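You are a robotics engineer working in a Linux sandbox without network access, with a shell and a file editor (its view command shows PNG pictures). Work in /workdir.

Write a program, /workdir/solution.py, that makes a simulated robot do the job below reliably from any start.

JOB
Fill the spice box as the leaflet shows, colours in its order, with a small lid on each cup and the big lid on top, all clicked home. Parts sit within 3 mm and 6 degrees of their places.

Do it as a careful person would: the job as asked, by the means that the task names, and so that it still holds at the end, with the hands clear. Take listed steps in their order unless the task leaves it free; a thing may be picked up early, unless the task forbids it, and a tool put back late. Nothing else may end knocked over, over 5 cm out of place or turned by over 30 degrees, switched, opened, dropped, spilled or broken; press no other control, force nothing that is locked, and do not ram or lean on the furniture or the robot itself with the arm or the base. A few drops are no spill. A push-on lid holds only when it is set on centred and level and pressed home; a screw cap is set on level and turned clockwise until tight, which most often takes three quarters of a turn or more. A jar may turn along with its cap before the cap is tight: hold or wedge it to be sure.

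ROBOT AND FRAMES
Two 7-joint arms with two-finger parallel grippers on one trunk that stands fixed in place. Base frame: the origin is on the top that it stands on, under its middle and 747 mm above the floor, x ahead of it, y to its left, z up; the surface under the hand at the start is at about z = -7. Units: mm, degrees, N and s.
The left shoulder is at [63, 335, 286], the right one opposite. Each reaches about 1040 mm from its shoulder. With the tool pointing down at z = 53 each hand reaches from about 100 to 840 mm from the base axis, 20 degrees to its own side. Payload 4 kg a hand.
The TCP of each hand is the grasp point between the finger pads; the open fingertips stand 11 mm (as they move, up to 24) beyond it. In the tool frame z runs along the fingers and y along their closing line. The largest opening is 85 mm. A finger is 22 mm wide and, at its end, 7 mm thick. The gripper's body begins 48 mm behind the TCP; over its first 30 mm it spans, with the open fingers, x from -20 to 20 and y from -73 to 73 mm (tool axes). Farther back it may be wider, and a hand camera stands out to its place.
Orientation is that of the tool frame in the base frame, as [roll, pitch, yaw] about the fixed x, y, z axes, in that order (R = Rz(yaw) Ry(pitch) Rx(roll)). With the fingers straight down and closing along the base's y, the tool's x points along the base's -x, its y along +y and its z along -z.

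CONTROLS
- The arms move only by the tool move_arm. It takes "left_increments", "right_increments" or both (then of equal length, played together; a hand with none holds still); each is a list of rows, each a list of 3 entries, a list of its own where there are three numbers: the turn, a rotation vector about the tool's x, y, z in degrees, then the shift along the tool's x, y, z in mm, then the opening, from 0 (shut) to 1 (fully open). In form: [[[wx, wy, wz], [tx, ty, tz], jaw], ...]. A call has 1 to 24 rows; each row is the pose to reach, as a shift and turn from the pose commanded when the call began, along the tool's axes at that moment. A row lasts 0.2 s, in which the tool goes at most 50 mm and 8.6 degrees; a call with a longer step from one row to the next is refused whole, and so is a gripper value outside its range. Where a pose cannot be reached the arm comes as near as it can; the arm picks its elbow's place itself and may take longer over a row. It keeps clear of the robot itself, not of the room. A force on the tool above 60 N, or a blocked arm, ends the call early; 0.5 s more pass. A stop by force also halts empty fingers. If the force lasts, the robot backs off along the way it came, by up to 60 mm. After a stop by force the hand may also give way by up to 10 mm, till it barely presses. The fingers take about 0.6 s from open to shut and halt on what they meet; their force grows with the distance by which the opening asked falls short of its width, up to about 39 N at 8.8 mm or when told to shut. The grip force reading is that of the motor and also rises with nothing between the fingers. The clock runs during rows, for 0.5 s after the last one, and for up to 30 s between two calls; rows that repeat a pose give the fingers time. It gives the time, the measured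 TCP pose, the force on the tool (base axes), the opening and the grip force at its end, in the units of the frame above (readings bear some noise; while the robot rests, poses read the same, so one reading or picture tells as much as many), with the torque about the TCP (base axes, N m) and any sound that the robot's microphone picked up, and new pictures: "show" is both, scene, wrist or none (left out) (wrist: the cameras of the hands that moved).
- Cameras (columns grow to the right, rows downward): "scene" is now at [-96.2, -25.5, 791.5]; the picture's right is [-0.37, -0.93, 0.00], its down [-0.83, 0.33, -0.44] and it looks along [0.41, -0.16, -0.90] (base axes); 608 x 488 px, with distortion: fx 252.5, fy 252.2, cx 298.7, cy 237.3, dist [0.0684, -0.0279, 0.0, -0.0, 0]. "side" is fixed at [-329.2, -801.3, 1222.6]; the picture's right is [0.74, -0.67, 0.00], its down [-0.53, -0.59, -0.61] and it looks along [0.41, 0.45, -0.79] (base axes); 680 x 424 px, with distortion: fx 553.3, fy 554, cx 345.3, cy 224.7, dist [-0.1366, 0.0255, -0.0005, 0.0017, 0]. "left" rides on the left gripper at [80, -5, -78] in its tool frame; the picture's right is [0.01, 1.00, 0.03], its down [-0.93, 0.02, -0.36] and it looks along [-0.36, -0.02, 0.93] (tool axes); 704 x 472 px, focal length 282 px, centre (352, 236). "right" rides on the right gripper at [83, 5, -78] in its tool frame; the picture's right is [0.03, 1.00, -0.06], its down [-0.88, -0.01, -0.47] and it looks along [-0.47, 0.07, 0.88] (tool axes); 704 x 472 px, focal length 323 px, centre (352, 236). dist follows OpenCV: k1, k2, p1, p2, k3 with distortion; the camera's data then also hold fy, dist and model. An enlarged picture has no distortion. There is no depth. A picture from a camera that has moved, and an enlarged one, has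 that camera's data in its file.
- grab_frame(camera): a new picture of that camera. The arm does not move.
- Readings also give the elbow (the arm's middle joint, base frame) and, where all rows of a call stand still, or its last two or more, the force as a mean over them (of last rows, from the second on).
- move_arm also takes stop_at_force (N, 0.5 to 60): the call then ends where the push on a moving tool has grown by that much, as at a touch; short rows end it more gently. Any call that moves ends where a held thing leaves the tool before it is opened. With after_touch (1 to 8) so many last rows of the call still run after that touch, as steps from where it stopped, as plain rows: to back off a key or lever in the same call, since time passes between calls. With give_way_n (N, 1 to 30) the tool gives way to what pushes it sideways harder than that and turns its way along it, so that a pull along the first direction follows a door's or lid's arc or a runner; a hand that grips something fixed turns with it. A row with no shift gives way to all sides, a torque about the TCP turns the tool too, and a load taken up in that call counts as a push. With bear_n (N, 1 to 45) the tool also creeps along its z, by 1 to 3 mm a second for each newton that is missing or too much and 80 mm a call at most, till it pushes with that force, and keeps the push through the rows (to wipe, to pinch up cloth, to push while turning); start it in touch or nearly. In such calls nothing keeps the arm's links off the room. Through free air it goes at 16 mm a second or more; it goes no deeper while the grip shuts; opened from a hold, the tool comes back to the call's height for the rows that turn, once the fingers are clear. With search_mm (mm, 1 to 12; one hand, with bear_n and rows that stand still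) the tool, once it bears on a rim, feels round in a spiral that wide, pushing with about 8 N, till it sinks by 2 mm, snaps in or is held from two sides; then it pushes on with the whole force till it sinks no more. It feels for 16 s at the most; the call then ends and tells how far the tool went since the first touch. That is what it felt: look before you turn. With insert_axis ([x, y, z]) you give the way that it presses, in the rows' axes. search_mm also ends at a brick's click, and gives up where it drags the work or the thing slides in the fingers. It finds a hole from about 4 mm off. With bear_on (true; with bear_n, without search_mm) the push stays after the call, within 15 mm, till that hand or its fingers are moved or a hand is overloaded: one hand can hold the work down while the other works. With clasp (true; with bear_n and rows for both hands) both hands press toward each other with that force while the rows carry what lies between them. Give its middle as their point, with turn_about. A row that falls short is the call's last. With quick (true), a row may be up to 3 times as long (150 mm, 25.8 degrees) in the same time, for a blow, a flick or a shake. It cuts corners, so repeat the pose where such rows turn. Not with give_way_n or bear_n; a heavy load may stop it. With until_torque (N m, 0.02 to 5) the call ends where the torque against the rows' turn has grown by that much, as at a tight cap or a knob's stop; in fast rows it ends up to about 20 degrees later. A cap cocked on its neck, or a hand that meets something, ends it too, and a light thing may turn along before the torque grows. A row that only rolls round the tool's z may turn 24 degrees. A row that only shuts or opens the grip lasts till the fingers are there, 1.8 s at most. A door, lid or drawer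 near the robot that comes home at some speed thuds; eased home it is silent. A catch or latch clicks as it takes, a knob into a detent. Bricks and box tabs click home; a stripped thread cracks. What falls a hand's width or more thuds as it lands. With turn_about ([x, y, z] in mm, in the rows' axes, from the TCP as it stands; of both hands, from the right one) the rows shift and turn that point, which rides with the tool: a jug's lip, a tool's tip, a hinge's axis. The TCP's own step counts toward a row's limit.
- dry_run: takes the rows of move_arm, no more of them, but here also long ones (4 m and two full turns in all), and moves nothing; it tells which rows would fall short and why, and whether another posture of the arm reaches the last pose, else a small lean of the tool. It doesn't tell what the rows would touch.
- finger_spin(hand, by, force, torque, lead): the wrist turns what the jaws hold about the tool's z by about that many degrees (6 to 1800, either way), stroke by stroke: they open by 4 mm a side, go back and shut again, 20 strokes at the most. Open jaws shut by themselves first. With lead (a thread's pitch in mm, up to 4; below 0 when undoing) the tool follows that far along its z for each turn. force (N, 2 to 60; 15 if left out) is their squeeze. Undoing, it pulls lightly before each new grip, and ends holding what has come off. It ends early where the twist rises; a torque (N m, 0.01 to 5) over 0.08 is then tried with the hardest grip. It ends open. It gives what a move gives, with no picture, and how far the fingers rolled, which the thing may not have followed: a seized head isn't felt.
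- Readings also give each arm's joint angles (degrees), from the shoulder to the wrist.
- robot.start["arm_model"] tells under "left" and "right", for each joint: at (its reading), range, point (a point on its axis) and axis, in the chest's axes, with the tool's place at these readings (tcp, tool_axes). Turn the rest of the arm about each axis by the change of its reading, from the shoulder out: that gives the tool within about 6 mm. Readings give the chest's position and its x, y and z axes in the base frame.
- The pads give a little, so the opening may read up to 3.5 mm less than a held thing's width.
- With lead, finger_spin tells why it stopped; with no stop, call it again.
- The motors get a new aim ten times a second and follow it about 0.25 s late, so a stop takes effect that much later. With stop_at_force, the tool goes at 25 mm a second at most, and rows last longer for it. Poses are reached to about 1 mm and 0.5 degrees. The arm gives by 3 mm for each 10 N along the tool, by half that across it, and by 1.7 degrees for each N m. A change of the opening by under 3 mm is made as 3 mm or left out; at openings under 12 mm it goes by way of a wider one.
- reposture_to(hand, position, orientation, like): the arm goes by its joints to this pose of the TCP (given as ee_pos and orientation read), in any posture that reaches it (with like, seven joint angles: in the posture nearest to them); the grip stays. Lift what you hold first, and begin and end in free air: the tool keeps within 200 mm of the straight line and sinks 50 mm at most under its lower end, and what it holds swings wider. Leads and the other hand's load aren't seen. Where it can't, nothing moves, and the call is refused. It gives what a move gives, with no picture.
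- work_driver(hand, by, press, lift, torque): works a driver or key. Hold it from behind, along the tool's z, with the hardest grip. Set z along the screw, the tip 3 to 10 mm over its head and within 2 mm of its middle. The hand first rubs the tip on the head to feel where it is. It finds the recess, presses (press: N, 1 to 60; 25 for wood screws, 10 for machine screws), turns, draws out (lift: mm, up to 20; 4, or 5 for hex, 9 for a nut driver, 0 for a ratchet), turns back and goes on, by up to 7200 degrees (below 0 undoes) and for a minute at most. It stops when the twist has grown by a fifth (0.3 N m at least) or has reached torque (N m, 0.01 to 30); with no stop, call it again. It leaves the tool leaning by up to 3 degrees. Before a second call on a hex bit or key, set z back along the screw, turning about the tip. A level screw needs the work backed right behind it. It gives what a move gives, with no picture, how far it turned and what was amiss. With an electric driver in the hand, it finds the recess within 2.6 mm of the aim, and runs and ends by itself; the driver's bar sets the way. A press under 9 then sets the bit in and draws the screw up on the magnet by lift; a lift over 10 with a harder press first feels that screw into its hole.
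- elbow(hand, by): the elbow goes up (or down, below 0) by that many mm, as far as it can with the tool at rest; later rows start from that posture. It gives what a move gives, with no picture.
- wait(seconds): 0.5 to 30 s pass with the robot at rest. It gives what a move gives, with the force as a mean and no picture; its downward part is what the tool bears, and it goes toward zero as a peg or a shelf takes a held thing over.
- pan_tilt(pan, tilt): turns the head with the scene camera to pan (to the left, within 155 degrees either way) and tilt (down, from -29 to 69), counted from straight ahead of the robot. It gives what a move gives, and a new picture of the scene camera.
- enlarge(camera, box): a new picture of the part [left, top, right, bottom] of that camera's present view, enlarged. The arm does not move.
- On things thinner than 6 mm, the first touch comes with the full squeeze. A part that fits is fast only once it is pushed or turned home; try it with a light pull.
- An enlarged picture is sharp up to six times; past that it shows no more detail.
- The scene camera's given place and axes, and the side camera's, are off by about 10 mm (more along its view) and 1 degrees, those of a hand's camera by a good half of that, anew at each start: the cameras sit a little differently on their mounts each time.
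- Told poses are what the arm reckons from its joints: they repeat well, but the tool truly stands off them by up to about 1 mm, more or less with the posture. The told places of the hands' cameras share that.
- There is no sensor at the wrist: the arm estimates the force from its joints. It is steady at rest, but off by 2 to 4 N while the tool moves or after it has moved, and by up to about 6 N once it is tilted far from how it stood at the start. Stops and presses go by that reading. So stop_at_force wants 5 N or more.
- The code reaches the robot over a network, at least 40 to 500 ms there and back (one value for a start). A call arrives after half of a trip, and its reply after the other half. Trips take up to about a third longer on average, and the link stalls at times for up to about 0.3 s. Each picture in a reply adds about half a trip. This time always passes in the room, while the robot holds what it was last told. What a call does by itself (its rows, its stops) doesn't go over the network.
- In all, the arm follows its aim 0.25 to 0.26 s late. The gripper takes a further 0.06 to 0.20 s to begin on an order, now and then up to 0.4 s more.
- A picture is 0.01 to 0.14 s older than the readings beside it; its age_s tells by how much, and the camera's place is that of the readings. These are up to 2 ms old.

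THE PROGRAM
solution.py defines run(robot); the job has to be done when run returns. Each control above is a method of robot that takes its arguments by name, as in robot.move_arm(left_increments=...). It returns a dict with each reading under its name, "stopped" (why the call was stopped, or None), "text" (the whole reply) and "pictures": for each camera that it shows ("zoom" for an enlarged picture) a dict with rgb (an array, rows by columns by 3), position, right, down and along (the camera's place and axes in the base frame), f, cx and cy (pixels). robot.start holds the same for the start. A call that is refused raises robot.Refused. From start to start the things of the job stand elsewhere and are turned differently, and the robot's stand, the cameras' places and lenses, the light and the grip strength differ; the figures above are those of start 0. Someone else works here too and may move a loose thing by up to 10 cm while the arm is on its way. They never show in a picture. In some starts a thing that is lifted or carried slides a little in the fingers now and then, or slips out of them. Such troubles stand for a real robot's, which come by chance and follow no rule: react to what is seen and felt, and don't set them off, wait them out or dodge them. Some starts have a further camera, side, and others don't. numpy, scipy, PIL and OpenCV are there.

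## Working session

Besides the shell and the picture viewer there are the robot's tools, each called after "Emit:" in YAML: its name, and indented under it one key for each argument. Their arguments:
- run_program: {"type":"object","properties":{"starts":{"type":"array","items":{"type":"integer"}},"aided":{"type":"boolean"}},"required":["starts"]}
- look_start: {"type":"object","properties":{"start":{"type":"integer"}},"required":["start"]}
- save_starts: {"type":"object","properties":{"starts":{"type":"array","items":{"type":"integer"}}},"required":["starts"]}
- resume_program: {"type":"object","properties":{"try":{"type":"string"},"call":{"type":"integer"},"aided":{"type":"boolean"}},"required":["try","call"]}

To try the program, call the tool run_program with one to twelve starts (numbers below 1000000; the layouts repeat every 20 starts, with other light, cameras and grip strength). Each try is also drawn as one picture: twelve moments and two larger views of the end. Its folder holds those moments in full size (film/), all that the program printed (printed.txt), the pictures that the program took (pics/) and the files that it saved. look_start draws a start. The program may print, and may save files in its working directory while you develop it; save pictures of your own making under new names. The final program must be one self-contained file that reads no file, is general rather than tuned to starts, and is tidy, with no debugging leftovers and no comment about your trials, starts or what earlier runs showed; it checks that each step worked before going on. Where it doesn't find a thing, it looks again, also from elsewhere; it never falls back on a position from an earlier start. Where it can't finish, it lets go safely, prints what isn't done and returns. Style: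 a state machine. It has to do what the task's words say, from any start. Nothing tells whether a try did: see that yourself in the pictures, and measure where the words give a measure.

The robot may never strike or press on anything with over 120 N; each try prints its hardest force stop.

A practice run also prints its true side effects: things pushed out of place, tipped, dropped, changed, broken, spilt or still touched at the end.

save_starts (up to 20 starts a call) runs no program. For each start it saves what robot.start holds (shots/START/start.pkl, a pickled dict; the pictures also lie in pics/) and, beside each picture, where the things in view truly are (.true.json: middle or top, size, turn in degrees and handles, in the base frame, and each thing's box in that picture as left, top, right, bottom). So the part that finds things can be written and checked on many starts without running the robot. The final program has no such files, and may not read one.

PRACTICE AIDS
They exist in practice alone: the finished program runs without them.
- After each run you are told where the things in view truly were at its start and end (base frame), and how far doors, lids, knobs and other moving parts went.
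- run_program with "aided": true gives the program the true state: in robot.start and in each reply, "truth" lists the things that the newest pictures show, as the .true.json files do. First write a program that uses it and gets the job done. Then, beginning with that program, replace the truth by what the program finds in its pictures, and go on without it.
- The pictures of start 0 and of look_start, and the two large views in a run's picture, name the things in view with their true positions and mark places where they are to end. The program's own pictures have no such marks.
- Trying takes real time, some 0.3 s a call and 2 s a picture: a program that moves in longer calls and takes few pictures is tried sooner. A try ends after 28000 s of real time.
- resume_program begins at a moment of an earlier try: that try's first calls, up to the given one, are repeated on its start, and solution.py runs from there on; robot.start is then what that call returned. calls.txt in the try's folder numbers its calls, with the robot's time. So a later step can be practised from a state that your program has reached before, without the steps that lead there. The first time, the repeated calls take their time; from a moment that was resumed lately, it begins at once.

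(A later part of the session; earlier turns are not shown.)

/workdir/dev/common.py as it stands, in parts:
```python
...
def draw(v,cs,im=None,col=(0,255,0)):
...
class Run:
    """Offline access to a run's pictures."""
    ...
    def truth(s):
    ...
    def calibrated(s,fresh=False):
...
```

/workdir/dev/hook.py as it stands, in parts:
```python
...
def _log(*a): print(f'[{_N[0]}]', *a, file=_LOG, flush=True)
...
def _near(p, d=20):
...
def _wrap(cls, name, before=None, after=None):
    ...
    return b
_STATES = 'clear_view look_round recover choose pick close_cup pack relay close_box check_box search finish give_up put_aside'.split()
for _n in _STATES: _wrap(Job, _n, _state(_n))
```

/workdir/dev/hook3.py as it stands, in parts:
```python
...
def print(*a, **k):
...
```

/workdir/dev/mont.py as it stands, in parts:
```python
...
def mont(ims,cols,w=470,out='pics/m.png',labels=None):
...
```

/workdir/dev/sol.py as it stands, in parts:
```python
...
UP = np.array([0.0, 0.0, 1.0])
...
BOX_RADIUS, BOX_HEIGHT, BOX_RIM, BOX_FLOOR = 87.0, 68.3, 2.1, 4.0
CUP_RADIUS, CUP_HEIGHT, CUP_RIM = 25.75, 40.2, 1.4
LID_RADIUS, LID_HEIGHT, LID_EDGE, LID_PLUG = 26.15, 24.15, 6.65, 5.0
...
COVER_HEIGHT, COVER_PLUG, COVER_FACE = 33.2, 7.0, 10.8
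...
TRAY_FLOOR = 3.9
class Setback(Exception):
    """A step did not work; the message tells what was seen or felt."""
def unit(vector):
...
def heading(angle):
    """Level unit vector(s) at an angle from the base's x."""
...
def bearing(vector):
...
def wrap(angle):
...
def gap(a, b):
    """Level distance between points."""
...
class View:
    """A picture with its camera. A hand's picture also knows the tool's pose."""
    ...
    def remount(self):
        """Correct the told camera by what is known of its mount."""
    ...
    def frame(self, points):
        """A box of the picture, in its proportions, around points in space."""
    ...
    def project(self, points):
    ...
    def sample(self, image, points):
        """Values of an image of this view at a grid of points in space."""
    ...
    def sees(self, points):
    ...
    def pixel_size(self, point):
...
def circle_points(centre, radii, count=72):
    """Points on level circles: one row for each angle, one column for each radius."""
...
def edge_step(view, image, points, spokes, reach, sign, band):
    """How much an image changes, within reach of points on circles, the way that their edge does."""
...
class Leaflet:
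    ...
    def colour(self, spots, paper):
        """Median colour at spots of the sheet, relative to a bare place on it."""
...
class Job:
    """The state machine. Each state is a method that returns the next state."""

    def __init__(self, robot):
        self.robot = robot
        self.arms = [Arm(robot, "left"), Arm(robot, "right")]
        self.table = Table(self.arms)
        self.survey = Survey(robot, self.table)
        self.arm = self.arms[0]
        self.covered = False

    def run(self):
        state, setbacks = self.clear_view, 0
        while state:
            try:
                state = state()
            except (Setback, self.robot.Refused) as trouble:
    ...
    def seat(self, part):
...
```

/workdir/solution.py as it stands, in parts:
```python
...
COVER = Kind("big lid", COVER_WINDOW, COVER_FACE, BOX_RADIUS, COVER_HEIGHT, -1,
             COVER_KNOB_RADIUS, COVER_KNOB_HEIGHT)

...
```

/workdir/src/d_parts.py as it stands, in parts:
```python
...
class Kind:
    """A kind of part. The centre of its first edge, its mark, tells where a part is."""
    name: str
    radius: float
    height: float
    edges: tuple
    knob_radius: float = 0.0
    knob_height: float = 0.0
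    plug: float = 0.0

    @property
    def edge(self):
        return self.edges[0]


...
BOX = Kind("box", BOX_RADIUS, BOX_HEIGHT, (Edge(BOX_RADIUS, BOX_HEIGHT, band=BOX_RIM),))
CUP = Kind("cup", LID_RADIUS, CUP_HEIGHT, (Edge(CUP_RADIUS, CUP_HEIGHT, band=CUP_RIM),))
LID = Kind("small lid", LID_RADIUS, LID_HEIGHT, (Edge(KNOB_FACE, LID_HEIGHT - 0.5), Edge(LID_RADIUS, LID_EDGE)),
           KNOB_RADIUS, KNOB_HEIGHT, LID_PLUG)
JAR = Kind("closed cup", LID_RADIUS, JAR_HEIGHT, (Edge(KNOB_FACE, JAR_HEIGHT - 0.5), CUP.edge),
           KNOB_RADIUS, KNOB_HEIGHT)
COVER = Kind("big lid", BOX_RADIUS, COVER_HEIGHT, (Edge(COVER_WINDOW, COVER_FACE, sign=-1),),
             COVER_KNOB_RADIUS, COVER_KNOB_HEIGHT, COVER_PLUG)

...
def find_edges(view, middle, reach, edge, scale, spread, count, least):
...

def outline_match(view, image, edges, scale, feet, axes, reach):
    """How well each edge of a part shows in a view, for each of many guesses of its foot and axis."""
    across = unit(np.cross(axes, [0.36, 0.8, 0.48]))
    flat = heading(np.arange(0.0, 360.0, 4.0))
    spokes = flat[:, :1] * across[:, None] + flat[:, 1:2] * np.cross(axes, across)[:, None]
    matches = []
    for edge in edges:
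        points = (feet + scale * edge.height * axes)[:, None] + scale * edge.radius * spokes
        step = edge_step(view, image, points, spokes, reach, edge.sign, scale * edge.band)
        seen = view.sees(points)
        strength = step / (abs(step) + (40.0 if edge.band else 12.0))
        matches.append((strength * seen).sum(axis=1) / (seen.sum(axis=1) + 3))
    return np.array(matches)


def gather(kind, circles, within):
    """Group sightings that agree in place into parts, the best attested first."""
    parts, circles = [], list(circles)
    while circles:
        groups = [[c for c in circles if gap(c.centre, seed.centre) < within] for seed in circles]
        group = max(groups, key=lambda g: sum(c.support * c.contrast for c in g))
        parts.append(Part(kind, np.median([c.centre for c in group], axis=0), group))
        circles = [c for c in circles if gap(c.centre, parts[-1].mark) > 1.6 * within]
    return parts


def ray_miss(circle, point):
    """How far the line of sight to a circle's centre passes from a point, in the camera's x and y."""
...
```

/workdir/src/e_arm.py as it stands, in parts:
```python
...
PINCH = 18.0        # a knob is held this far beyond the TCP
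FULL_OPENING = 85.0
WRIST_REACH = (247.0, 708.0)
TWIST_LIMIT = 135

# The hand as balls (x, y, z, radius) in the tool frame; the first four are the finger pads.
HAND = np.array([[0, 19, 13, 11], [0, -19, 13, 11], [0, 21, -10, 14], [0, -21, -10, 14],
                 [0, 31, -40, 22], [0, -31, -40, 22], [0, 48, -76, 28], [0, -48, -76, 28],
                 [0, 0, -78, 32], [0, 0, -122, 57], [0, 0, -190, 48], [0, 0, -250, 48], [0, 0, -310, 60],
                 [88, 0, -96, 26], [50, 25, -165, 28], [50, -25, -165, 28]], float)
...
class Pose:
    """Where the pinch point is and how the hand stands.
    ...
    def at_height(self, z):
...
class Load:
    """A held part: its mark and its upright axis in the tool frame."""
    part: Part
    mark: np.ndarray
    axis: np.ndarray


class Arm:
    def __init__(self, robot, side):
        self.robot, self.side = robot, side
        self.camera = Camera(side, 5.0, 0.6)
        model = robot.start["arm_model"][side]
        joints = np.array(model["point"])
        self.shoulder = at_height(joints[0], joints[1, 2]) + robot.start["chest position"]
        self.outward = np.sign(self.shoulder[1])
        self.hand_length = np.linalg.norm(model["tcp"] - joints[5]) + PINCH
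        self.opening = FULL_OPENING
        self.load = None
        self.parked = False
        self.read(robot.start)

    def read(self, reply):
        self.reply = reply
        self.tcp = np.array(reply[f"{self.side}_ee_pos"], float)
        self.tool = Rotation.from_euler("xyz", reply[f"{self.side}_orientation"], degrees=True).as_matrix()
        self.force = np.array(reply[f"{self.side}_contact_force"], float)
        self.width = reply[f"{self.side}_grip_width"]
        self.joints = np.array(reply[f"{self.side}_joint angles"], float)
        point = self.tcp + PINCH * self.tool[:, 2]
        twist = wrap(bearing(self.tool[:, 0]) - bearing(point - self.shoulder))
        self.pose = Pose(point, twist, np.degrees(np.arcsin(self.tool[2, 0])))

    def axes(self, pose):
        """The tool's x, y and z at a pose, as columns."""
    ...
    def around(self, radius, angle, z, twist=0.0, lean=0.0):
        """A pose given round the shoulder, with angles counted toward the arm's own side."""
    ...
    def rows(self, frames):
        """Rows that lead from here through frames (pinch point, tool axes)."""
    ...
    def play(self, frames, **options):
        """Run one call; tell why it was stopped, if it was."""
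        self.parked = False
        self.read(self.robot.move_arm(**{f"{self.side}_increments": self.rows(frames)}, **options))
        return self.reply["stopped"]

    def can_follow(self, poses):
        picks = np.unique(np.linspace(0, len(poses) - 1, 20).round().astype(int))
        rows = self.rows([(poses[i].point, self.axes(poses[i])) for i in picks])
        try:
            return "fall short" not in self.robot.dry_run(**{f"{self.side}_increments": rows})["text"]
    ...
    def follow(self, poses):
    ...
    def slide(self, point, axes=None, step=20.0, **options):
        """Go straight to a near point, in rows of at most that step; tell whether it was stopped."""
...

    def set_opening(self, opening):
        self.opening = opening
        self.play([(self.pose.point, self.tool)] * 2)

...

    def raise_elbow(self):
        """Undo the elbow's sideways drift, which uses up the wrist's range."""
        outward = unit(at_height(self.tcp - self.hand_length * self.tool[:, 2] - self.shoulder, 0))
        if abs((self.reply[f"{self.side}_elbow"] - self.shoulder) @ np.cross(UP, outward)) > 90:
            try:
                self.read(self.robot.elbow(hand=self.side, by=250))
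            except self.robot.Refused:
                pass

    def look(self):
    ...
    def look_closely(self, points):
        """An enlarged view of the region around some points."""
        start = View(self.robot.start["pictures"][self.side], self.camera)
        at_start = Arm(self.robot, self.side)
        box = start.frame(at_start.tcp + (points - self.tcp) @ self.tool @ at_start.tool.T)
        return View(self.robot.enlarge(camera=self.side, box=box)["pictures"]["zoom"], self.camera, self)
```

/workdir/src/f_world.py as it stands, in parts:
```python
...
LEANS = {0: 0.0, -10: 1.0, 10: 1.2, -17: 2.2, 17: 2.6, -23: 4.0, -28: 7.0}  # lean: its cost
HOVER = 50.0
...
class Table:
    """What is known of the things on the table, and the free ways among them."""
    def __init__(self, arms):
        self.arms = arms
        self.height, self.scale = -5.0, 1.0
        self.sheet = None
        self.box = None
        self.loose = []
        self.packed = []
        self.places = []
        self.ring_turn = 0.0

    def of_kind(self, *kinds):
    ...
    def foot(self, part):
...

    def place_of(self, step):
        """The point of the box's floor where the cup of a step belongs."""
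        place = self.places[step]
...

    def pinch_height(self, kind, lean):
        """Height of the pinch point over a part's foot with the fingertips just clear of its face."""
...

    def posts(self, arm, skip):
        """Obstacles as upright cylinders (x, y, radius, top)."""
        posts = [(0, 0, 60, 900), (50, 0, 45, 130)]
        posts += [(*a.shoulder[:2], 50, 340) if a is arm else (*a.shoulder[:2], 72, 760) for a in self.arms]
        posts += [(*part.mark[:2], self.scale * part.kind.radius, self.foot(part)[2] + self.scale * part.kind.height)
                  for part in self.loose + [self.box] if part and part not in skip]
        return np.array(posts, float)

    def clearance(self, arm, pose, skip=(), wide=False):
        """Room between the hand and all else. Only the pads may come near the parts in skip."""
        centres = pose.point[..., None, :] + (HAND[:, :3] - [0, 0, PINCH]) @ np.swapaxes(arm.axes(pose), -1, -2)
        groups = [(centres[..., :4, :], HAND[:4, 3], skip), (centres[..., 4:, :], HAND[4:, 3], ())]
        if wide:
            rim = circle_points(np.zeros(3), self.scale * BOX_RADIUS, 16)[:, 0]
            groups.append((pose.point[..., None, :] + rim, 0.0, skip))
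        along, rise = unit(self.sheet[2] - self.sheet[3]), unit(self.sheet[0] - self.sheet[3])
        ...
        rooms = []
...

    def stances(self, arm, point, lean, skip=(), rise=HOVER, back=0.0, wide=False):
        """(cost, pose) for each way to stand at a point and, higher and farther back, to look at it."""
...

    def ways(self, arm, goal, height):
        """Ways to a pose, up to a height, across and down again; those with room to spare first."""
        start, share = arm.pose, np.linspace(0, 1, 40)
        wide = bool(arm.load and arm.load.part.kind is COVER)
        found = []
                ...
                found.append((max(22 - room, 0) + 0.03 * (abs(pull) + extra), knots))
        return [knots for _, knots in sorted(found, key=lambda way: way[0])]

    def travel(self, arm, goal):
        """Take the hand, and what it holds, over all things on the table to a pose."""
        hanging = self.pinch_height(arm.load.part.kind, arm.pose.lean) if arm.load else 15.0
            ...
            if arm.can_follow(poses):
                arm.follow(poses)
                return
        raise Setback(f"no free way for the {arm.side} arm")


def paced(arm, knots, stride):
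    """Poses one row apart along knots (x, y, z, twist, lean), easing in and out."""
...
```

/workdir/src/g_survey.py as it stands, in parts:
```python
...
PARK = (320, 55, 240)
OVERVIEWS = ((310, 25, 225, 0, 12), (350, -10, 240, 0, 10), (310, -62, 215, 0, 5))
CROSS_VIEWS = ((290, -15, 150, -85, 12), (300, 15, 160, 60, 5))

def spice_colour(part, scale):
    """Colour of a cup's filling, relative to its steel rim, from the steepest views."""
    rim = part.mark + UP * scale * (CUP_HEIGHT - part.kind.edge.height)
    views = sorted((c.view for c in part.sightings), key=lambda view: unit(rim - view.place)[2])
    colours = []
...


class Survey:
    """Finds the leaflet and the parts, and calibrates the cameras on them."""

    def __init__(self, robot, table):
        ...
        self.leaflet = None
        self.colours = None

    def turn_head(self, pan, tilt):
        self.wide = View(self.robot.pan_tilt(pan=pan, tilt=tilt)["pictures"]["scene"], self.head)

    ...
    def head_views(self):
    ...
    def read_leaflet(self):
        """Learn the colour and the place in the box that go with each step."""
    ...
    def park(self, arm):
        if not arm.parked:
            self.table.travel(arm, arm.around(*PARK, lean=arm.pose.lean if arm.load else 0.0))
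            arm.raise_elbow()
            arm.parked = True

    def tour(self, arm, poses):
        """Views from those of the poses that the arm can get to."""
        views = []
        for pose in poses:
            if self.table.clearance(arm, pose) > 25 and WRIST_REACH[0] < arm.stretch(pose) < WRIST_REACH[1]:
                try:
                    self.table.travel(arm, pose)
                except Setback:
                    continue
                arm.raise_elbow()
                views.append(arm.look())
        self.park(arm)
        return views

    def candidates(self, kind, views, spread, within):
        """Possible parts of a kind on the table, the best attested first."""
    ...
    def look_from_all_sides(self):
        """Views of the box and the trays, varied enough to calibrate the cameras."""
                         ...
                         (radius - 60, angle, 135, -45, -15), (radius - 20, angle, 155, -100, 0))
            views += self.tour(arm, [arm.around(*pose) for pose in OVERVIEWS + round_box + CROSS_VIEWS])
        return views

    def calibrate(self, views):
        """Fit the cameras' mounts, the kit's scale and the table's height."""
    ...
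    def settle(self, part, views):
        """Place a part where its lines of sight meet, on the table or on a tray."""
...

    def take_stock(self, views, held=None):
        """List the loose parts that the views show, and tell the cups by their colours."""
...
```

```bash
cd /workdir && python3 - <<'E'
# ---------------- parts: the in-hand measure
s=open('src/d_parts.py').read()
a=s.index('def outline_match('); b=s.index('def gather(')
s=s[:a]+'''def sag_in_fingers(view, kind, mark, scale):
    """How far a held part hangs below where it is believed to be, and how well it shows there."""
    sags, sways = (grid.ravel() for grid in np.meshgrid(np.arange(-4, 13, 0.25), np.arange(-1, 1.1, 0.25)))
    marks = mark - sags[:, None] * UP + sways[:, None] * view.tool[:, 1]
    reach = max(0.4, view.pixel_size(mark))
    smooth = cv2.GaussianBlur(view.white, (0, 0), 0.7 * reach / view.pixel_size(mark))
    spokes, match = heading(np.arange(0.0, 360.0, 4.0)), 0.0
    for edge in kind.edges:
        points = marks[:, None] + scale * (UP * (edge.height - kind.edge.height) + edge.radius * spokes)
        step = edge_step(view, smooth, points, spokes, reach, edge.sign, scale * edge.band)
        seen = view.sees(points)
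        match += (seen * step / (abs(step) + 15.0)).sum(axis=1) / (seen.sum(axis=1) + 3) / len(kind.edges)
    return sags[match.argmax()], match.max()


def roughness(view, spot, radius):
    """Strength of the sharpest edges on the surface round a spot, and the share of it that is seen."""
    span = np.arange(-radius - 6, radius + 6)
    grid = spot + np.stack([*np.meshgrid(span, span), np.zeros((len(span),) * 2)], -1)
    within = gap(grid, spot) < radius
    seen = within & (cv2.erode(view.sees(grid).astype(np.uint8), np.ones((11, 11))) > 0)
    if not seen.any():
        return 0.0, 0.0
    flat = np.log(cv2.GaussianBlur(view.sample(view.rgb, grid), (0, 0), 1.5) + 20.0)
    slope = np.hypot(*np.gradient(flat, axis=(0, 1))).max(axis=2)
    return np.percentile(slope[seen], 99), seen.sum() / within.sum()


'''+s[b:]
open('src/d_parts.py','w').write(s)

# ---------------- arms
s=open('src/e_arm.py').read()
s=s.replace('''TWIST_LIMIT = 135
''','''TWIST_LIMIT = 135
TOUCH_FORCE, PRESS_FORCE = 6.0, 52.0
''')
s=s.replace('''    """A held part: its mark and its upright axis in the tool frame."""
    part: Part
    mark: np.ndarray
    axis: np.ndarray
''','''    """A held part: its kind, its mark in the tool frame and the spot that it was lifted from."""
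    kind: Kind
    mark: np.ndarray
    origin: np.ndarray
''')
s=s.replace('''class Arm:
    def __init__''','''class Arm:
    """One arm with its gripper and its camera."""

    def __init__''')
s=s.replace('''        self.parked = False
        self.read(robot.start)
''','''        self.parked = self.clicked = False
        self.read(robot.start)
        self.finder = View(robot.start["pictures"][side], self.camera, self)
''')
s=s.replace('''        self.joints = np.array(reply[f"{self.side}_joint angles"], float)
''','')
s=s.replace('''        self.read(self.robot.move_arm(**{f"{self.side}_increments": self.rows(frames)}, **options))
        return''','''        self.read(self.robot.move_arm(**{f"{self.side}_increments": self.rows(frames)}, **options))
        sounds = [line for line in self.reply["text"].splitlines() if line.startswith("heard")]
        self.clicked |= any(word in line for line in sounds for word in ("snap", "click"))
        if self.load and self.width < self.load.kind.knob_radius:
            lost, self.load = self.load, None
            raise Setback(f"the {lost.kind.name} has left the fingers")
        return''')
a=s.index('    def set_opening('); b=s.index('    def raise_elbow(')
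s=s[:a]+'''    def feel_down(self, point, axes, step, likely=0.0):
        """Go gently to a point; tell whether something was met on the way.

        A touch more than likely above the point counts only if it is felt twice.
        """
        touched_at = np.inf
        while self.slide(point, axes, step, stop_at_force=TOUCH_FORCE):
            height = self.pose.point[2]
            if height < point[2] + likely or height > touched_at - 1.5:
                return True
            touched_at = height
        return False

    def press(self):
        """Push straight down, harder and harder till something clicks, and ease off again."""
        start, rest, strain = self.pose.point, self.force, np.zeros(3)
        while not self.clicked and self.force[2] < PRESS_FORCE and strain[2] > -45:
            push = start - self.pose.point + 0.15 * (self.force - rest)
            push[2] = -np.clip((PRESS_FORCE - self.force[2]) / 3.3, 1.0, 3.0)
            aim = self.pose.point + push
            stopped = self.slide(aim, step=1.0)
            strain = np.zeros(3) if stopped else strain + aim - self.pose.point
            if stopped:
                break
        self.slide(self.pose.point - strain, step=3.0)

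    def set_opening(self, opening):
        self.opening = min(opening, FULL_OPENING)
        self.play([(self.pose.point, self.tool)] * 2)

    def held_mark(self):
        return self.tcp + self.tool @ self.load.mark

'''+s[b:]
a=s.index('        start = View(self.robot.start'); b=s.index('        return View(self.robot.enlarge')
s=s[:a]+'''        self.finder.remount()
        box = self.finder.frame(self.finder.tcp + (points - self.tcp) @ self.tool @ self.finder.tool.T)
'''+s[b:]
open('src/e_arm.py','w').write(s)

# ---------------- world
s=open('src/f_world.py').read()
s=s.replace("        self.packed = []\n","        self.packed = {}\n")
s=s.replace('''    def place_of(self, step):''','''    def seat(self, vessel):
        """Where the foot of a cup's or the box's lid is when it is home."""
        return vessel.mark - UP * self.scale * (COVER_PLUG if vessel.kind is BOX else LID_PLUG)

    def in_box(self, point):
        return gap(point, self.box.mark) < self.scale * BOX_RADIUS

    def place_of(self, step):''')
a=s.index('    def posts(self'); b=s.index('        if wide:')
s=s[:a]+'''    def posts(self, arm, skip):
        """Obstacles as upright cylinders (x, y, radius, top)."""
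        posts = [(0, 0, 60, 900), (50, 0, 45, 130)]
        posts += [(*a.shoulder[:2], 50, 340) if a is arm else (*a.shoulder[:2], 72, 760) for a in self.arms]
        posts += [(*part.mark[:2], self.scale * part.kind.radius, self.foot(part)[2] + self.scale * part.kind.height)
                  for part in self.loose + list(self.packed.values()) if part not in skip]
        if self.box and self.box not in skip:
            posts += [(x, y, 1, z) for x, y, z in circle_points(self.box.mark, self.scale * BOX_RADIUS, 36)[:, 0]]
        return np.array(posts, float)

    def clearance(self, arm, pose, skip=(), wide=False):
        """Room between all else and the hand, with the big lid if wide. The pads may come near skipped parts."""
        centres = pose.point[..., None, :] + (HAND[:, :3] - [0, 0, PINCH]) @ np.swapaxes(arm.axes(pose), -1, -2)
        groups = [(centres[..., :4, :], HAND[:4, 3], skip), (centres[..., 4:, :], HAND[4:, 3], ())]
'''+s[b:]
a=s.index('    def stances(self'); b=s.index('    def ways(')
s=s[:a]+'''    def stances(self, arm, lean, kind, foot):
        """Ways to hold a part whose foot is at a point, cheapest first.

        Each is (cost, pose at the part, pose to hover in and look from).
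        """
        skip = [part for part in self.loose + list(self.packed.values()) if gap(part.mark, foot) < 20]
        boxed = self.in_box(foot)
        if boxed and kind is not LID:
            skip += [self.box, *self.packed.values()]
        wide = boxed and kind is COVER
        point = foot + UP * self.pinch_height(kind, lean)
        rise = UP * max(HOVER, self.box.mark[2] + 16 - foot[2] if boxed else 0)
        twists = np.arange(-TWIST_LIMIT, TWIST_LIMIT + 1, 15.0)
        yaws = twists + bearing(point - arm.shoulder)
        back = heading(yaws) * (70.0 if wide else 2.0 * max(lean, 0))
        points = point + np.array([0 * back, rise + 0 * back, rise - back])
        poses = Pose(points, wrap(yaws - bearing(points - arm.shoulder)), lean)
        stretch, room = arm.stretch(poses), self.clearance(arm, poses, skip, wide).min(axis=0)
        fits = (stretch.min(axis=0) > WRIST_REACH[0]) & (stretch.max(axis=0) < WRIST_REACH[1]) & (room > 5)
        cost = ((twists / 110) ** 4 + 0.3 * (twists / 90) ** 2 + (np.maximum(25 - room, 0) / 10) ** 2
                + (np.maximum(275 - stretch[0], 0) / 22) ** 2 + (np.maximum(stretch[0] - 620, 0) / 55) ** 2)
        return [(cost[i], Pose(point, twists[i], lean), Pose(points[2, i], poses.twist[2, i], lean))
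                for i in np.argsort(cost) if fits[i]]

'''+s[b:]
s=s.replace("arm.load.part.kind","arm.load.kind").replace("key=lambda way: way[0])]","key=lambda way: way[0])[:5]]")
open('src/f_world.py','w').write(s)
s=open('src/d_parts.py').read()
s=s.replace("    plug: float = 0.0\n","").replace("KNOB_HEIGHT, LID_PLUG)","KNOB_HEIGHT)").replace("COVER_KNOB_HEIGHT, COVER_PLUG)","COVER_KNOB_HEIGHT)")
open('src/d_parts.py','w').write(s)

# ---------------- survey
s=open('src/g_survey.py').read()
s=s.replace('''

def spice_colour''','''FAR_VIEWS = ((300, 70, 230, 0, 5), (470, 25, 220, 0, 12), (260, 20, 200, 0, -15), (260, -30, 200, 0, -15),
             (270, -85, 230, 0, -5), (400, -40, 200, 45, 10), (450, -45, 180, -45, 10), (330, 0, 160, -30, 15))
PLACE_TOLERANCE = 2.0


def spice_colour''',1)
s=s.replace('''        self.colours = None

''','''        self.colours = None
        self.views = []

''')
s=s.replace('''        views = []
        for pose in poses:''','''        views = []
        arm.opening = FULL_OPENING
        for pose in (arm.around(*pose) for pose in poses):''')
s=s.replace("self.tour(arm, [arm.around(*pose) for pose in OVERVIEWS + round_box + CROSS_VIEWS])","self.tour(arm, OVERVIEWS + round_box + CROSS_VIEWS)")
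a=s.index('    def take_stock(')
s=s[:a]+'''    def look_again(self, poses):
        """Fresh views from the head and from both hands."""
        for arm in self.table.arms:
            self.park(arm)
        return self.head_views() + [view for arm in self.table.arms for view in self.tour(arm, poses)]

    def find_box(self, views):
        """Learn where the box stands now; tell how far it has moved."""
        boxes = self.candidates(BOX, views, 0.05, 10)
        if not boxes:
            raise Setback("the box was not found")
        self.settle(boxes[0], views)
        box = self.table.box
        before, box.mark = box.mark, at_height(boxes[0].mark, box.mark[2])
        return gap(before, box.mark)

    def look_into_box(self, arm):
        """A view of the box from straight above."""
        table = self.table
        arm.opening = FULL_OPENING
        outward = bearing(table.box.mark - arm.shoulder)
        for lean, twist in product((10, -10), (np.clip(arm.pose.twist, -90, 90), 0, 60, -60, 120, -120)):
            point = table.box.mark + UP * 105 - (30 + lean) * heading(outward + twist)
            pose = Pose(point, outward + twist - bearing(point - arm.shoulder), lean)
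            if self.go_and_look(arm, pose):
                return arm.look_closely(circle_points(table.box.mark, table.scale * BOX_RADIUS + 12))
        raise Setback("no view into the box")

    def review_box(self, view, turned=False):
        """Measure the packed cups against the box. Those off their places count as loose again."""
        table = self.table
        locate(view, table.box, table.scale)
        middle = table.foot(table.box) + UP * table.scale * (BOX_FLOOR + CUP_HEIGHT)
        rims = [c.centre for c in find_edges(view, middle, 68, CUP.edge, table.scale, 0.03, 12, 0.4)]

        def nearest(step):
            return min(rims + [np.full(3, 1e4)], key=lambda rim: gap(rim, table.place_of(step)))

        def misfit(turn):
            table.ring_turn = turn
            return sum(min(gap(nearest(step), table.place_of(step)), 10.0) ** 2 for step in table.packed)

        if turned:
            table.ring_turn = min(table.ring_turn + np.array(sorted(np.arange(-180, 180, 0.5), key=abs)),
                                  key=lambda turn: round(misfit(turn), 3))
        missing = []
        for step, jar in list(table.packed.items()):
            off = gap(nearest(step), table.place_of(step))
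            if off > 20:
                missing.append(table.packed.pop(step))
                continue
            jar.mark = at_height(nearest(step), middle[2] + table.scale * (JAR.edge.height - CUP_HEIGHT))
            if off > PLACE_TOLERANCE:
                table.loose.append(table.packed.pop(step))
        return not missing

    def take_stock(self, views):
        """List the loose parts that the views show; tell whether none is missing."""
        table = self.table
        self.views = views
        offered = [part for kind in (COVER, JAR, CUP, LID)
                   for part in self.candidates(kind, views, 0.12 if kind in (LID, JAR) else 0.06, 10)]
        for part in offered:
            self.settle(part, views)
        found = []
        for part in sorted(offered, key=lambda p: 1.5 - 2 * len(p.sightings) if p.kind is JAR else -len(p.sightings)):
            others = found + list(table.packed.values())
            apart = all(gap(part.mark, other.mark) > 0.9 * table.scale * (part.kind.radius + other.kind.radius)
                        for other in others)
            own = [c for c in part.sightings if all(np.linalg.norm(ray_miss(c, other.mark)) > 4 for other in others)]
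            if apart and own and -4 < table.foot(part)[2] - table.height < 10:
                found.append(part)
        steps = [step for step in range(7) if step not in table.packed]
        cups = [part for part in found if part.kind in (CUP, JAR)][:len(steps)]
        self.name_cups(cups, steps)
        open_cups = len(steps) - sum(cup.kind is JAR for cup in cups)
        lids = [part for part in found if part.kind is LID][:open_cups]
        table.loose = cups + lids + [part for part in found if part.kind is COVER][:1]
        return len(table.loose) == len(steps) + open_cups + 1

    def name_cups(self, cups, steps):
        """Give each cup its step: the one it had if it stands where it stood, else by its colour."""
        for known in self.table.of_kind(CUP, JAR):
            for cup in cups:
                if gap(cup.mark, known.mark) < 12 and known.step in steps:
                    cup.step = known.step
        steps = [step for step in steps if step not in [cup.step for cup in cups]]
        cups = [cup for cup in cups if cup.step is None]
        if cups:
            matches = match_colours([spice_colour(cup, self.table.scale) for cup in cups], self.colours[steps])
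            for cup, index in zip(cups, matches):
                cup.step = steps[index]

    def free_spots(self, near, radius):
        """Flat places with room for a part of that radius, nearest first."""
        table, spots = self.table, []
        posts = table.posts(None, ())
        for x, y in product(range(140, 461, 20), range(-460, 461, 20)):
            spot = np.array([x, y, table.height + TRAY_FLOOR])
            if (gap(spot, posts) - posts[:, 2]).min() > radius + 18 and not table.in_box(spot):
                steepest = sorted(self.views, key=lambda view: unit(spot - view.place)[2])[:5]
                looks = [roughness(view, spot, radius + 8) for view in steepest]
                looks = [rough for rough, seen in looks if seen > 0.99]
                if looks and np.median(looks) < FLAT:
                    spots.append(spot)
        return sorted(spots, key=lambda spot: gap(spot, near))


'''
s=s.replace('''            if self.table.clearance(arm, pose) > 25 and WRIST_REACH[0] < arm.stretch(pose) < WRIST_REACH[1]:
                try:
                    self.table.travel(arm, pose)
                except Setback:
                    continue
                arm.raise_elbow()
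                views.append(arm.look())
''','''            if self.go_and_look(arm, pose):
                views.append(arm.look())
''').replace('go_and_look','get_to')
s=s.replace('''    def tour(self''','''    def get_to(self, arm, pose):
        """Go to a pose to look from, if there is room and a way."""
        roomy = self.table.clearance(arm, pose) > 25 and WRIST_REACH[0] < arm.stretch(pose) < WRIST_REACH[1]
        return roomy and self.table.travel(arm, pose)

    def tour(self''')
s=s.replace('''        if not arm.parked:
            self.table.travel(arm, arm.around(*PARK, lean=arm.pose.lean if arm.load else 0.0))
            arm.raise_elbow()
            arm.parked = True
''','''        """Take an arm out to its own side, clear of the work and of the other arm."""
        if not (arm.parked or self.table.travel(arm, arm.around(*PARK))):
            raise Setback(f"no free way for the {arm.side} arm")
        arm.parked = True
''')
s=s.replace("PLACE_TOLERANCE = 2.0\n","PLACE_TOLERANCE = 2.0\nFLAT = 0.035\n")
s=s.replace('''class Survey:''','''def locate(view, part, scale):
    """Correct a part's place from a close view of it; tell by how much."""
    circles = find_edges(view, part.mark, 10, part.kind.edge, scale, 0.07, 2, 0.25)
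    circles = [c for c in circles if c.contrast > 0.15 and c.support > 0.35 * c.visible]
    if not circles:
        raise Setback(f"the {part.kind.name} is not where it was")
    before, part.mark = part.mark, circles[0].centre
    return gap(before, part.mark)


class Survey:''')
open('src/g_survey.py','w').write(s)
s=open('src/f_world.py').read()
s=s.replace('''over all things on the table to a pose."""''','''over all things on the table to a pose, if there is a way."""''')
s=s.replace('''                arm.follow(poses)
                return
        raise Setback(f"no free way for the {arm.side} arm")
''','''                arm.follow(poses)
                arm.raise_elbow()
                return True
        return False
''')
open('src/f_world.py','w').write(s)
E
cat > src/h_job.py <<'E'
# ----------------------------------------------------------------- the job

OUT_OF_REACH = 1000.0
RELAY_COST = 9.0
PATIENCE = 10       # setbacks and corrections allowed for any one step


class Job:
    """The state machine. Each state is a method that returns the next state.

    clear_view -> look_round -> choose -> pick -> close_cup -> pack -> check_box -> choose ...
    ... choose -> pick -> close_box -> finish

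    A setback in any state leads through recover and, with something in the
    hand, put_aside to search and from there back to choose.
    """

    def __init__(self, robot):
        self.robot = robot
        self.arms = [Arm(robot, "left"), Arm(robot, "right")]
        self.holds = list(product(self.arms, LEANS))
        self.table = Table(self.arms)
        self.survey = Survey(robot, self.table)
        self.arm, self.lean = self.holds[0]
        self.axes = self.part = self.cup = self.spot = self.shift = self.after_pick = None
        self.failed = []
        self.setbacks = self.progress = 0
        self.covered = False

    def run(self):
        state = self.clear_view
        while state:
            try:
                state = state()
            except (Setback, self.robot.Refused) as trouble:
                print(f"{state.__name__}: {trouble}")
                self.setbacks += 1
                state = self.recover if self.setbacks <= PATIENCE else self.finish

    # States

    def clear_view(self):
        """Take both hands up and out to their sides."""
        for arm in self.arms:
            self.arm, pose = arm, arm.pose
            angle, twist = arm.outward * bearing(pose.point - arm.shoulder), arm.outward * pose.twist
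            high = max(pose.point[2], 300)
            stops = [pose, pose.at_height(high)]
            stops += [arm.around(PARK[0], angle + t * (PARK[1] - angle), high + t * (PARK[2] - high), (1 - t) * twist)
                      for t in np.linspace(0, 1, 11)]
            arm.follow(paced(arm, np.array([[*p.point, p.twist, p.lean] for p in stops]), 40))
            arm.raise_elbow()
            arm.parked = True
        return self.look_round

    def look_round(self):
        """Read the leaflet, calibrate the cameras and find the parts."""
        self.survey.read_leaflet()
        views = self.survey.look_from_all_sides()
        self.survey.calibrate(views)
        return self.count_parts(views)

    def choose(self):
        """Decide what to pick up next, with which hand and at what lean."""
        table = self.table
        steps = [step for step in range(7) if step not in table.packed]
        self.cup = next((cup for cup in table.of_kind(CUP, JAR) if cup.step == steps[0]), None)
        self.part = self.spot = None
        if not steps:
            costs = self.plan_cover()
        elif not self.cup:
            raise Setback(f"the cup of step {steps[0] + 2} was not found")
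        else:
            costs = self.plan_jar() if self.cup.kind is JAR else self.plan_lid()
        if costs.min() >= OUT_OF_REACH:
            raise Setback(f"no hand can take the {self.part.kind.name} to its place")
        self.arm, self.lean = self.holds[costs.argmin()]
        return self.pick

    def pick(self):
        """Take the chosen part by its knob."""
        arm, table, part = self.arm, self.table, self.part
        knob = 2 * table.scale * part.kind.knob_radius
        arm.opening = knob + 16
        self.hover(part.kind, table.foot(part))
        self.look_at(part)
        point = table.foot(part) + UP * table.pinch_height(part.kind, self.lean)
        self.come_down(point, 24, 4)
        if arm.feel_down(point, self.axes, 2, likely=2.5) and arm.pose.point[2] > point[2] + 2.5:
            raise Setback("the fingers met something beside the knob")
        arm.set_opening(0)
        if abs(arm.width - knob) > 3:
            raise Setback(f"the fingers shut to {arm.width} mm and so have missed the knob")
        arm.load = Load(part.kind, (part.mark - arm.tcp) @ arm.tool * [1, 0, 1], table.foot(part))
        table.loose.remove(part)
        return self.after_pick

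    def close_cup(self):
        """Click the held lid onto its cup, which then hangs on it."""
        arm, table, cup = self.arm, self.table, self.cup
        self.press_on(cup)
        knob = at_height(arm.held_mark(), table.foot(cup)[2] + table.scale * JAR.edge.height)
        arm.load = Load(JAR, (knob - arm.tcp) @ arm.tool, table.foot(cup))
        table.loose.remove(cup)
        return self.pack

    def pack(self):
        """Stand the closed cup in its place in the box."""
        table = self.table
        self.hover(JAR, table.place_of(self.cup.step))
        if self.look_at(table.box) > 5:
            raise Setback("the box has moved")
        self.check_hold()
        self.stand_in_box(table.place_of(self.cup.step), table.scale * BOX_HEIGHT + 5)
        return self.check_box

    def nudge(self):
        """Shift a cup that stands a little off its place."""
        self.arm.slide(self.arm.pose.point + UP * 10, self.axes, 4)
        self.stand_in_box(self.arm.load.origin + self.shift, 10)
        return self.check_box

    def check_box(self):
        """See from above that every packed cup is in its place."""
        table = self.table
        if not self.survey.review_box(self.survey.look_into_box(self.arm)):
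            raise Setback("a cup is missing from its place")
        if len(table.packed) > self.progress:
            self.progress, self.setbacks, self.failed = len(table.packed), 0, []
        else:
            self.setbacks += 1
        return self.choose if self.setbacks <= PATIENCE else self.finish

    def close_box(self):
        """Click the big lid onto the box."""
        self.press_on(self.table.box)
        self.let_go()
        self.covered = True
        self.survey.look_into_box(self.arm)
        return self.finish

    def recover(self):
        """Back away from where something went wrong."""
        arm = self.arm
        if self.part:
            self.failed.append((self.holds.index((arm, self.lean)), self.part.mark))
        self.part = self.spot = None
        arm.set_opening(0 if arm.load else max(arm.opening, arm.width + 11))
        if not self.survey.views:
            return self.clear_view
        clear = self.table.height + self.table.scale * BOX_HEIGHT + (75 if arm.load else 35)
        if arm.pose.point[2] < clear:
            arm.slide(at_height(arm.pose.point, clear), step=10)
        return self.put_aside if arm.load else self.search

    def put_aside(self):
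        """Set what is held down on a free spot, to be taken up afresh."""
        arm, table = self.arm, self.table
        load = arm.load
        tall, short = (COVER, COVER) if load.kind is COVER else (JAR, LID)
        radius = table.scale * tall.radius
        spots, tried = [load.origin] if self.spot is None else [self.spot], []
        for spot in spots + self.survey.free_spots(load.origin, radius):
            if len(tried) > 5 or any(gap(spot, other) < 50 for other in tried) or table.in_box(spot):
                continue
            if not table.stances(arm, self.lean, tall, spot):
                continue
            tried.append(spot)
            self.hover(tall, spot)
            if tall is JAR and roughness(arm.look(), spot, radius)[0] > 1000:
                continue
            high, low = (spot + UP * table.pinch_height(kind, self.lean) for kind in (tall, short))
            met = arm.feel_down(low - UP * 10, self.axes, 4)
            if met and min(abs(arm.pose.point[2] - 2 - point[2]) for point in (high, low)) < 8:
                self.let_go()
                return self.search
        raise Setback(f"no free spot for the {load.kind.name}")

    def search(self):
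        """Look over the whole table afresh."""
        survey = self.survey
        views = survey.look_again(OVERVIEWS + CROSS_VIEWS)
        moved = survey.find_box(views)
        self.arm = max(self.arms, key=lambda arm: gap(arm.shoulder, self.table.box.mark))
        views.append(survey.look_into_box(self.arm))
        survey.review_box(views[-1], turned=moved > 5)
        return self.count_parts(views)

    def finish(self):
        """Leave the hands empty and clear, and say what is not done."""
        for arm in sorted(self.arms, key=lambda arm: arm is not self.arm):
            try:
                if arm.load:
                    arm.feel_down(at_height(arm.pose.point, self.table.height), arm.tool, 5)
                    self.let_go()
                if self.table.sheet is not None:
                    self.survey.park(arm)
            except (Setback, self.robot.Refused) as trouble:
                print(f"finish: {trouble}")
        undone = [f"step {step + 2} (a cup with its lid)" for step in range(7) if step not in self.table.packed]
        undone += [] if self.covered else ["step 9 (the big lid)"]
        print("Not done: " + ", ".join(undone) if undone else "The spice box is filled and closed.")

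    # Planning: costs are arrays with one entry for each hold (arm and lean)

    def count_parts(self, views):
        """Take stock, with further views from elsewhere if a part is missing."""
        known = list(self.table.loose)
        if not self.survey.take_stock(views):
            views = views + self.survey.look_again(FAR_VIEWS)
            self.table.loose = known
            self.survey.take_stock(views)
        return self.choose

    def reaching(self, kind, foot):
        stances = (self.table.stances(arm, lean, kind, foot) for arm, lean in self.holds)
        return np.array([found[0][0] if found else OUT_OF_REACH for found in stances])

    def fetching(self, part):
        costs = self.reaching(part.kind, self.table.foot(part)) + [LEANS[lean] for _, lean in self.holds]
        for hold, mark in self.failed:
            costs[hold] += 3.0
            costs += 3.0 * (gap(mark, part.mark) < 10)
        return costs

    def plan_lid(self):
        """Share the lids out among the open cups, and take the one that falls to the next cup."""
        table = self.table
        lids = table.of_kind(LID)
        if not lids:
            raise Setback("no small lid was found")
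        cups = sorted(table.of_kind(CUP), key=lambda cup: cup.step)[:len(lids)]
        closing = np.array([self.reaching(LID, table.seat(cup)) + self.reaching(JAR, table.place_of(cup.step))
                            for cup in cups])
        fetching = np.array([self.fetching(lid) for lid in lids])
        direct = (closing[:, None] + fetching).min(axis=2)
        relayed = RELAY_COST + closing.min(axis=1)[:, None] + fetching.min(axis=1)
        self.part = lids[linear_sum_assignment(np.minimum(direct, relayed))[1][0]]
        return self.plan_delivery(self.close_cup, closing[0])

    def plan_jar(self):
        table, self.part = self.table, self.cup
        place = table.place_of(self.cup.step)
        if gap(self.cup.mark, place) > 8:
            return self.plan_delivery(self.pack, self.reaching(JAR, place))
        self.shift, self.after_pick = at_height(place - self.cup.mark, 0), self.nudge
        return self.fetching(self.cup)

    def plan_cover(self):
        if not self.table.of_kind(COVER):
            raise Setback("the big lid was not found")
        self.part = self.table.of_kind(COVER)[0]
        return self.plan_delivery(self.close_box, self.reaching(COVER, self.table.seat(self.table.box)))

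    def plan_delivery(self, state, delivering):
        """Bring the part in one hold if that goes well, else first to a spot where it can change hands."""
        part, fetching = self.part, self.fetching(self.part)
        costs, self.after_pick = fetching + delivering, state
        best, delivering = costs.min(), delivering + [LEANS[lean] for _, lean in self.holds]
        if best > RELAY_COST + fetching.min() + delivering.min():
            for spot in self.survey.free_spots(part.mark, self.table.scale * part.kind.radius):
                there = self.reaching(part.kind, spot)
                total = RELAY_COST + (fetching + there).min() + (there + delivering).min()
                if total < best:
                    best, costs, self.spot, self.after_pick = total, fetching + there, spot, self.put_aside
            self.setbacks += self.spot is not None
        return costs

    # Motions

    def hover(self, kind, foot):
        """Go to above where such a part has, or is to have, its foot."""
        for other in self.arms:
            if other is not self.arm:
                self.survey.park(other)
        for _, pose, above in self.table.stances(self.arm, self.lean, kind, foot)[:6]:
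            if self.table.travel(self.arm, above):
                self.axes = self.arm.axes(pose)
                return
        raise Setback(f"no free way for the {self.arm.side} arm")

    def look_at(self, part):
        """Correct a part's place from close by; tell by how much."""
        middle = part.mark - UP * (8 if part.kind in (LID, JAR) else 0)
        view = self.arm.look_closely(circle_points(middle, self.table.scale * part.kind.radius + 14))
        return locate(view, part, self.table.scale)

    def check_hold(self):
        """See how the held part sits in the fingers now."""
        arm, kind = self.arm, self.arm.load.kind
        middle = arm.held_mark() - UP * (0 if kind is COVER else 14)
        view = arm.look_closely(circle_points(middle, self.table.scale * kind.radius + 12))
        sag, match = sag_in_fingers(view, kind, arm.held_mark(), self.table.scale)
        if match < 0.15:
            raise Setback(f"the {kind.name} sits askew in the fingers")
        arm.load.mark -= sag * UP @ arm.tool

    def pinch_for(self, foot):
        """Where the pinch point is when the held part's foot is at a point."""
        load = self.arm.load
        return foot + UP * self.table.scale * load.kind.edge.height + self.axes @ ([0, 0, PINCH] - load.mark)

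    def come_down(self, point, free, left):
        """Come straight down toward a point: briskly while the way is surely free, then feeling."""
        self.arm.slide(point + UP * free, self.axes)
        for height in sorted({max(free - 10, left), left}, reverse=True):
            if self.arm.feel_down(point + UP * height, self.axes, 5):
                raise Setback(f"something is in the way {self.arm.pose.point[2] - point[2]:.0f} mm above the aim")

    def press_on(self, vessel):
        """Set the held lid centred on a cup or the box and press till it clicks."""
        arm, table = self.arm, self.table
        self.hover(arm.load.kind, table.seat(vessel))
        self.look_at(vessel)
        self.check_hold()
        point = self.pinch_for(table.seat(vessel))
        arm.clicked = False
        self.come_down(point, 26, 14)
        if vessel.kind is CUP and self.look_at(vessel) > 2.5:
            raise Setback("the cup has moved")
        if not (arm.feel_down(point - UP * 6, self.axes, 1.5, likely=20) or arm.clicked):
            raise Setback(f"the lid did not meet the {vessel.kind.name}")
        arm.press()
        if not arm.clicked:
            raise Setback(f"the lid did not click onto the {vessel.kind.name}")

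    def stand_in_box(self, foot, free):
        point = self.pinch_for(foot)
        self.come_down(point, free, 10)
        if not self.arm.feel_down(point - UP * 8, self.axes, 1.5, likely=11):
            raise Setback("no cup hangs on the lid")
        self.cup.kind, self.cup.mark = JAR, self.arm.held_mark()
        self.table.packed[self.cup.step] = self.cup
        self.let_go()

    def let_go(self):
        self.arm.load = None
        self.arm.set_opening(self.arm.width + 11)
        self.arm.slide(self.arm.pose.point + UP * 50, step=12)


def run(robot):
    Job(robot).run()
E
cat > dev/hook2.py <<'E'
def _stock(s, r, c, *a, **k):
    t = s.table
    _log('scale', round(t.scale * 175, 2), 'table', round(t.height, 2), 'places', t.places, 'box', t.box.mark, 'mounts', [x.camera.mount for x in t.arms] + [s.head.mount], 'complete', r)
    for p in t.loose: _log('   part', p.kind.name, p.step, p.mark, len(p.sightings), _near(p.mark))
_wrap(Survey, 'take_stock', None, _stock)
_wrap(Job, 'choose', None, lambda s, r, c: _log('  plan', s.arm.side, s.lean, s.part.kind.name, s.part.mark, s.after_pick.__name__))
_wrap(Job, 'pinch_for', None, lambda s, r, c, f: _log('  aim tcp', r - PINCH * s.axes[:, 2], 'foot', f))
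def _rev(s, r, c, *a, **k):
    t = s.table
    _log('  review', r, t.box.mark, 'turn %.1f' % t.ring_turn, 'off', {p.step: round(float(gap(p.mark, t.place_of(p.step))), 1) for p in c})
_wrap(Survey, 'review_box', lambda s, *a, **k: list(s.table.packed.values()), _rev)
_locate = locate
def locate(view, p, scale):
    was = p.mark.copy()
    cs = find_edges(view, p.mark, 10, p.kind.edge, scale, 0.07, 2, 0.1)
    try: return _locate(view, p, scale)
    finally: _log('  locate', p.kind.name, 'was', was, 'now', p.mark, *['r %.2f sup %.2f/%.2f con %.2f' % (c.radius / scale, c.support, c.visible, c.contrast) for c in cs[:1]], _near(p.mark)[:2])
_sag = sag_in_fingers
def sag_in_fingers(view, kind, mark, scale):
    r = _sag(view, kind, mark, scale); _log('  inhand', kind.name, mark, _near(mark, 12)); _log('  sag %.2f match %.2f' % r, kind.name); return r
_mc = match_colours
def match_colours(a, b):
    r = _mc(a, b); _log('  colours', np.round(np.array(a, float), 3).tolist(), '|', np.round(np.array(b, float), 3).tolist(), '|', r.tolist()); return r
E
sed -i 's/give_up put_aside/nudge put_aside check_cover/' dev/hook.py; dev/build.sh
cat > dev/t6.py <<'E'
from common import *
R=Run(sys.argv[1]); t0=time.time(); views=R.calibrated(True); sv=R.survey; T=R.truth(); t=R.table
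print(time.time()-t0,sv.take_stock(views),time.time()-t0,t.scale*175,t.height,[a.camera.mount for a in t.arms])
E=[min((p.mark[:2]-x['centre'][:2] for x in T),key=np.linalg.norm) for p in t.loose+[t.box]]
print([(p.kind.name[:3],p.step,len(p.sightings)) for p in t.loose],np.mean(E,0),np.abs(E).max(0))
t0=time.time(); S=sv.free_spots(t.box.mark,26); print(len(S),time.time()-t0)
ims=[]
for v in views[:2]:
    im=draw(v,[])
    for p in S: cv2.circle(im,tuple(v.project(p).astype(int).tolist()),3,(0,255,0),-1)
    ims.append(im)
mont(ims,2,704)
E
python3 dev/t6.py runs/010_start2
```

```text
1557 solution.py
24.469943284988403 True 46.37395668029785 175.57430239490708 -8.044231259801577 [array([ 1.81,  3.06, -5.35,  0.05,  0.27, -0.33]), array([ 6.06,  3.41,  0.45, -0.12, -0.09, -0.04])]
[('cup', 2, 9), ('cup', 6, 9), ('cup', 3, 7), ('cup', 0, 6), ('cup', 5, 6), ('cup', 1, 5), ('cup', 4, 4), ('sma', None, 12), ('sma', None, 10), ('sma', None, 10), ('sma', None, 9), ('sma', None, 7), ('sma', None, 6), ('sma', None, 5), ('big', None, 6)] [-0.61 -0.54] [1.18 1.86]
82 1.3423829078674316
```

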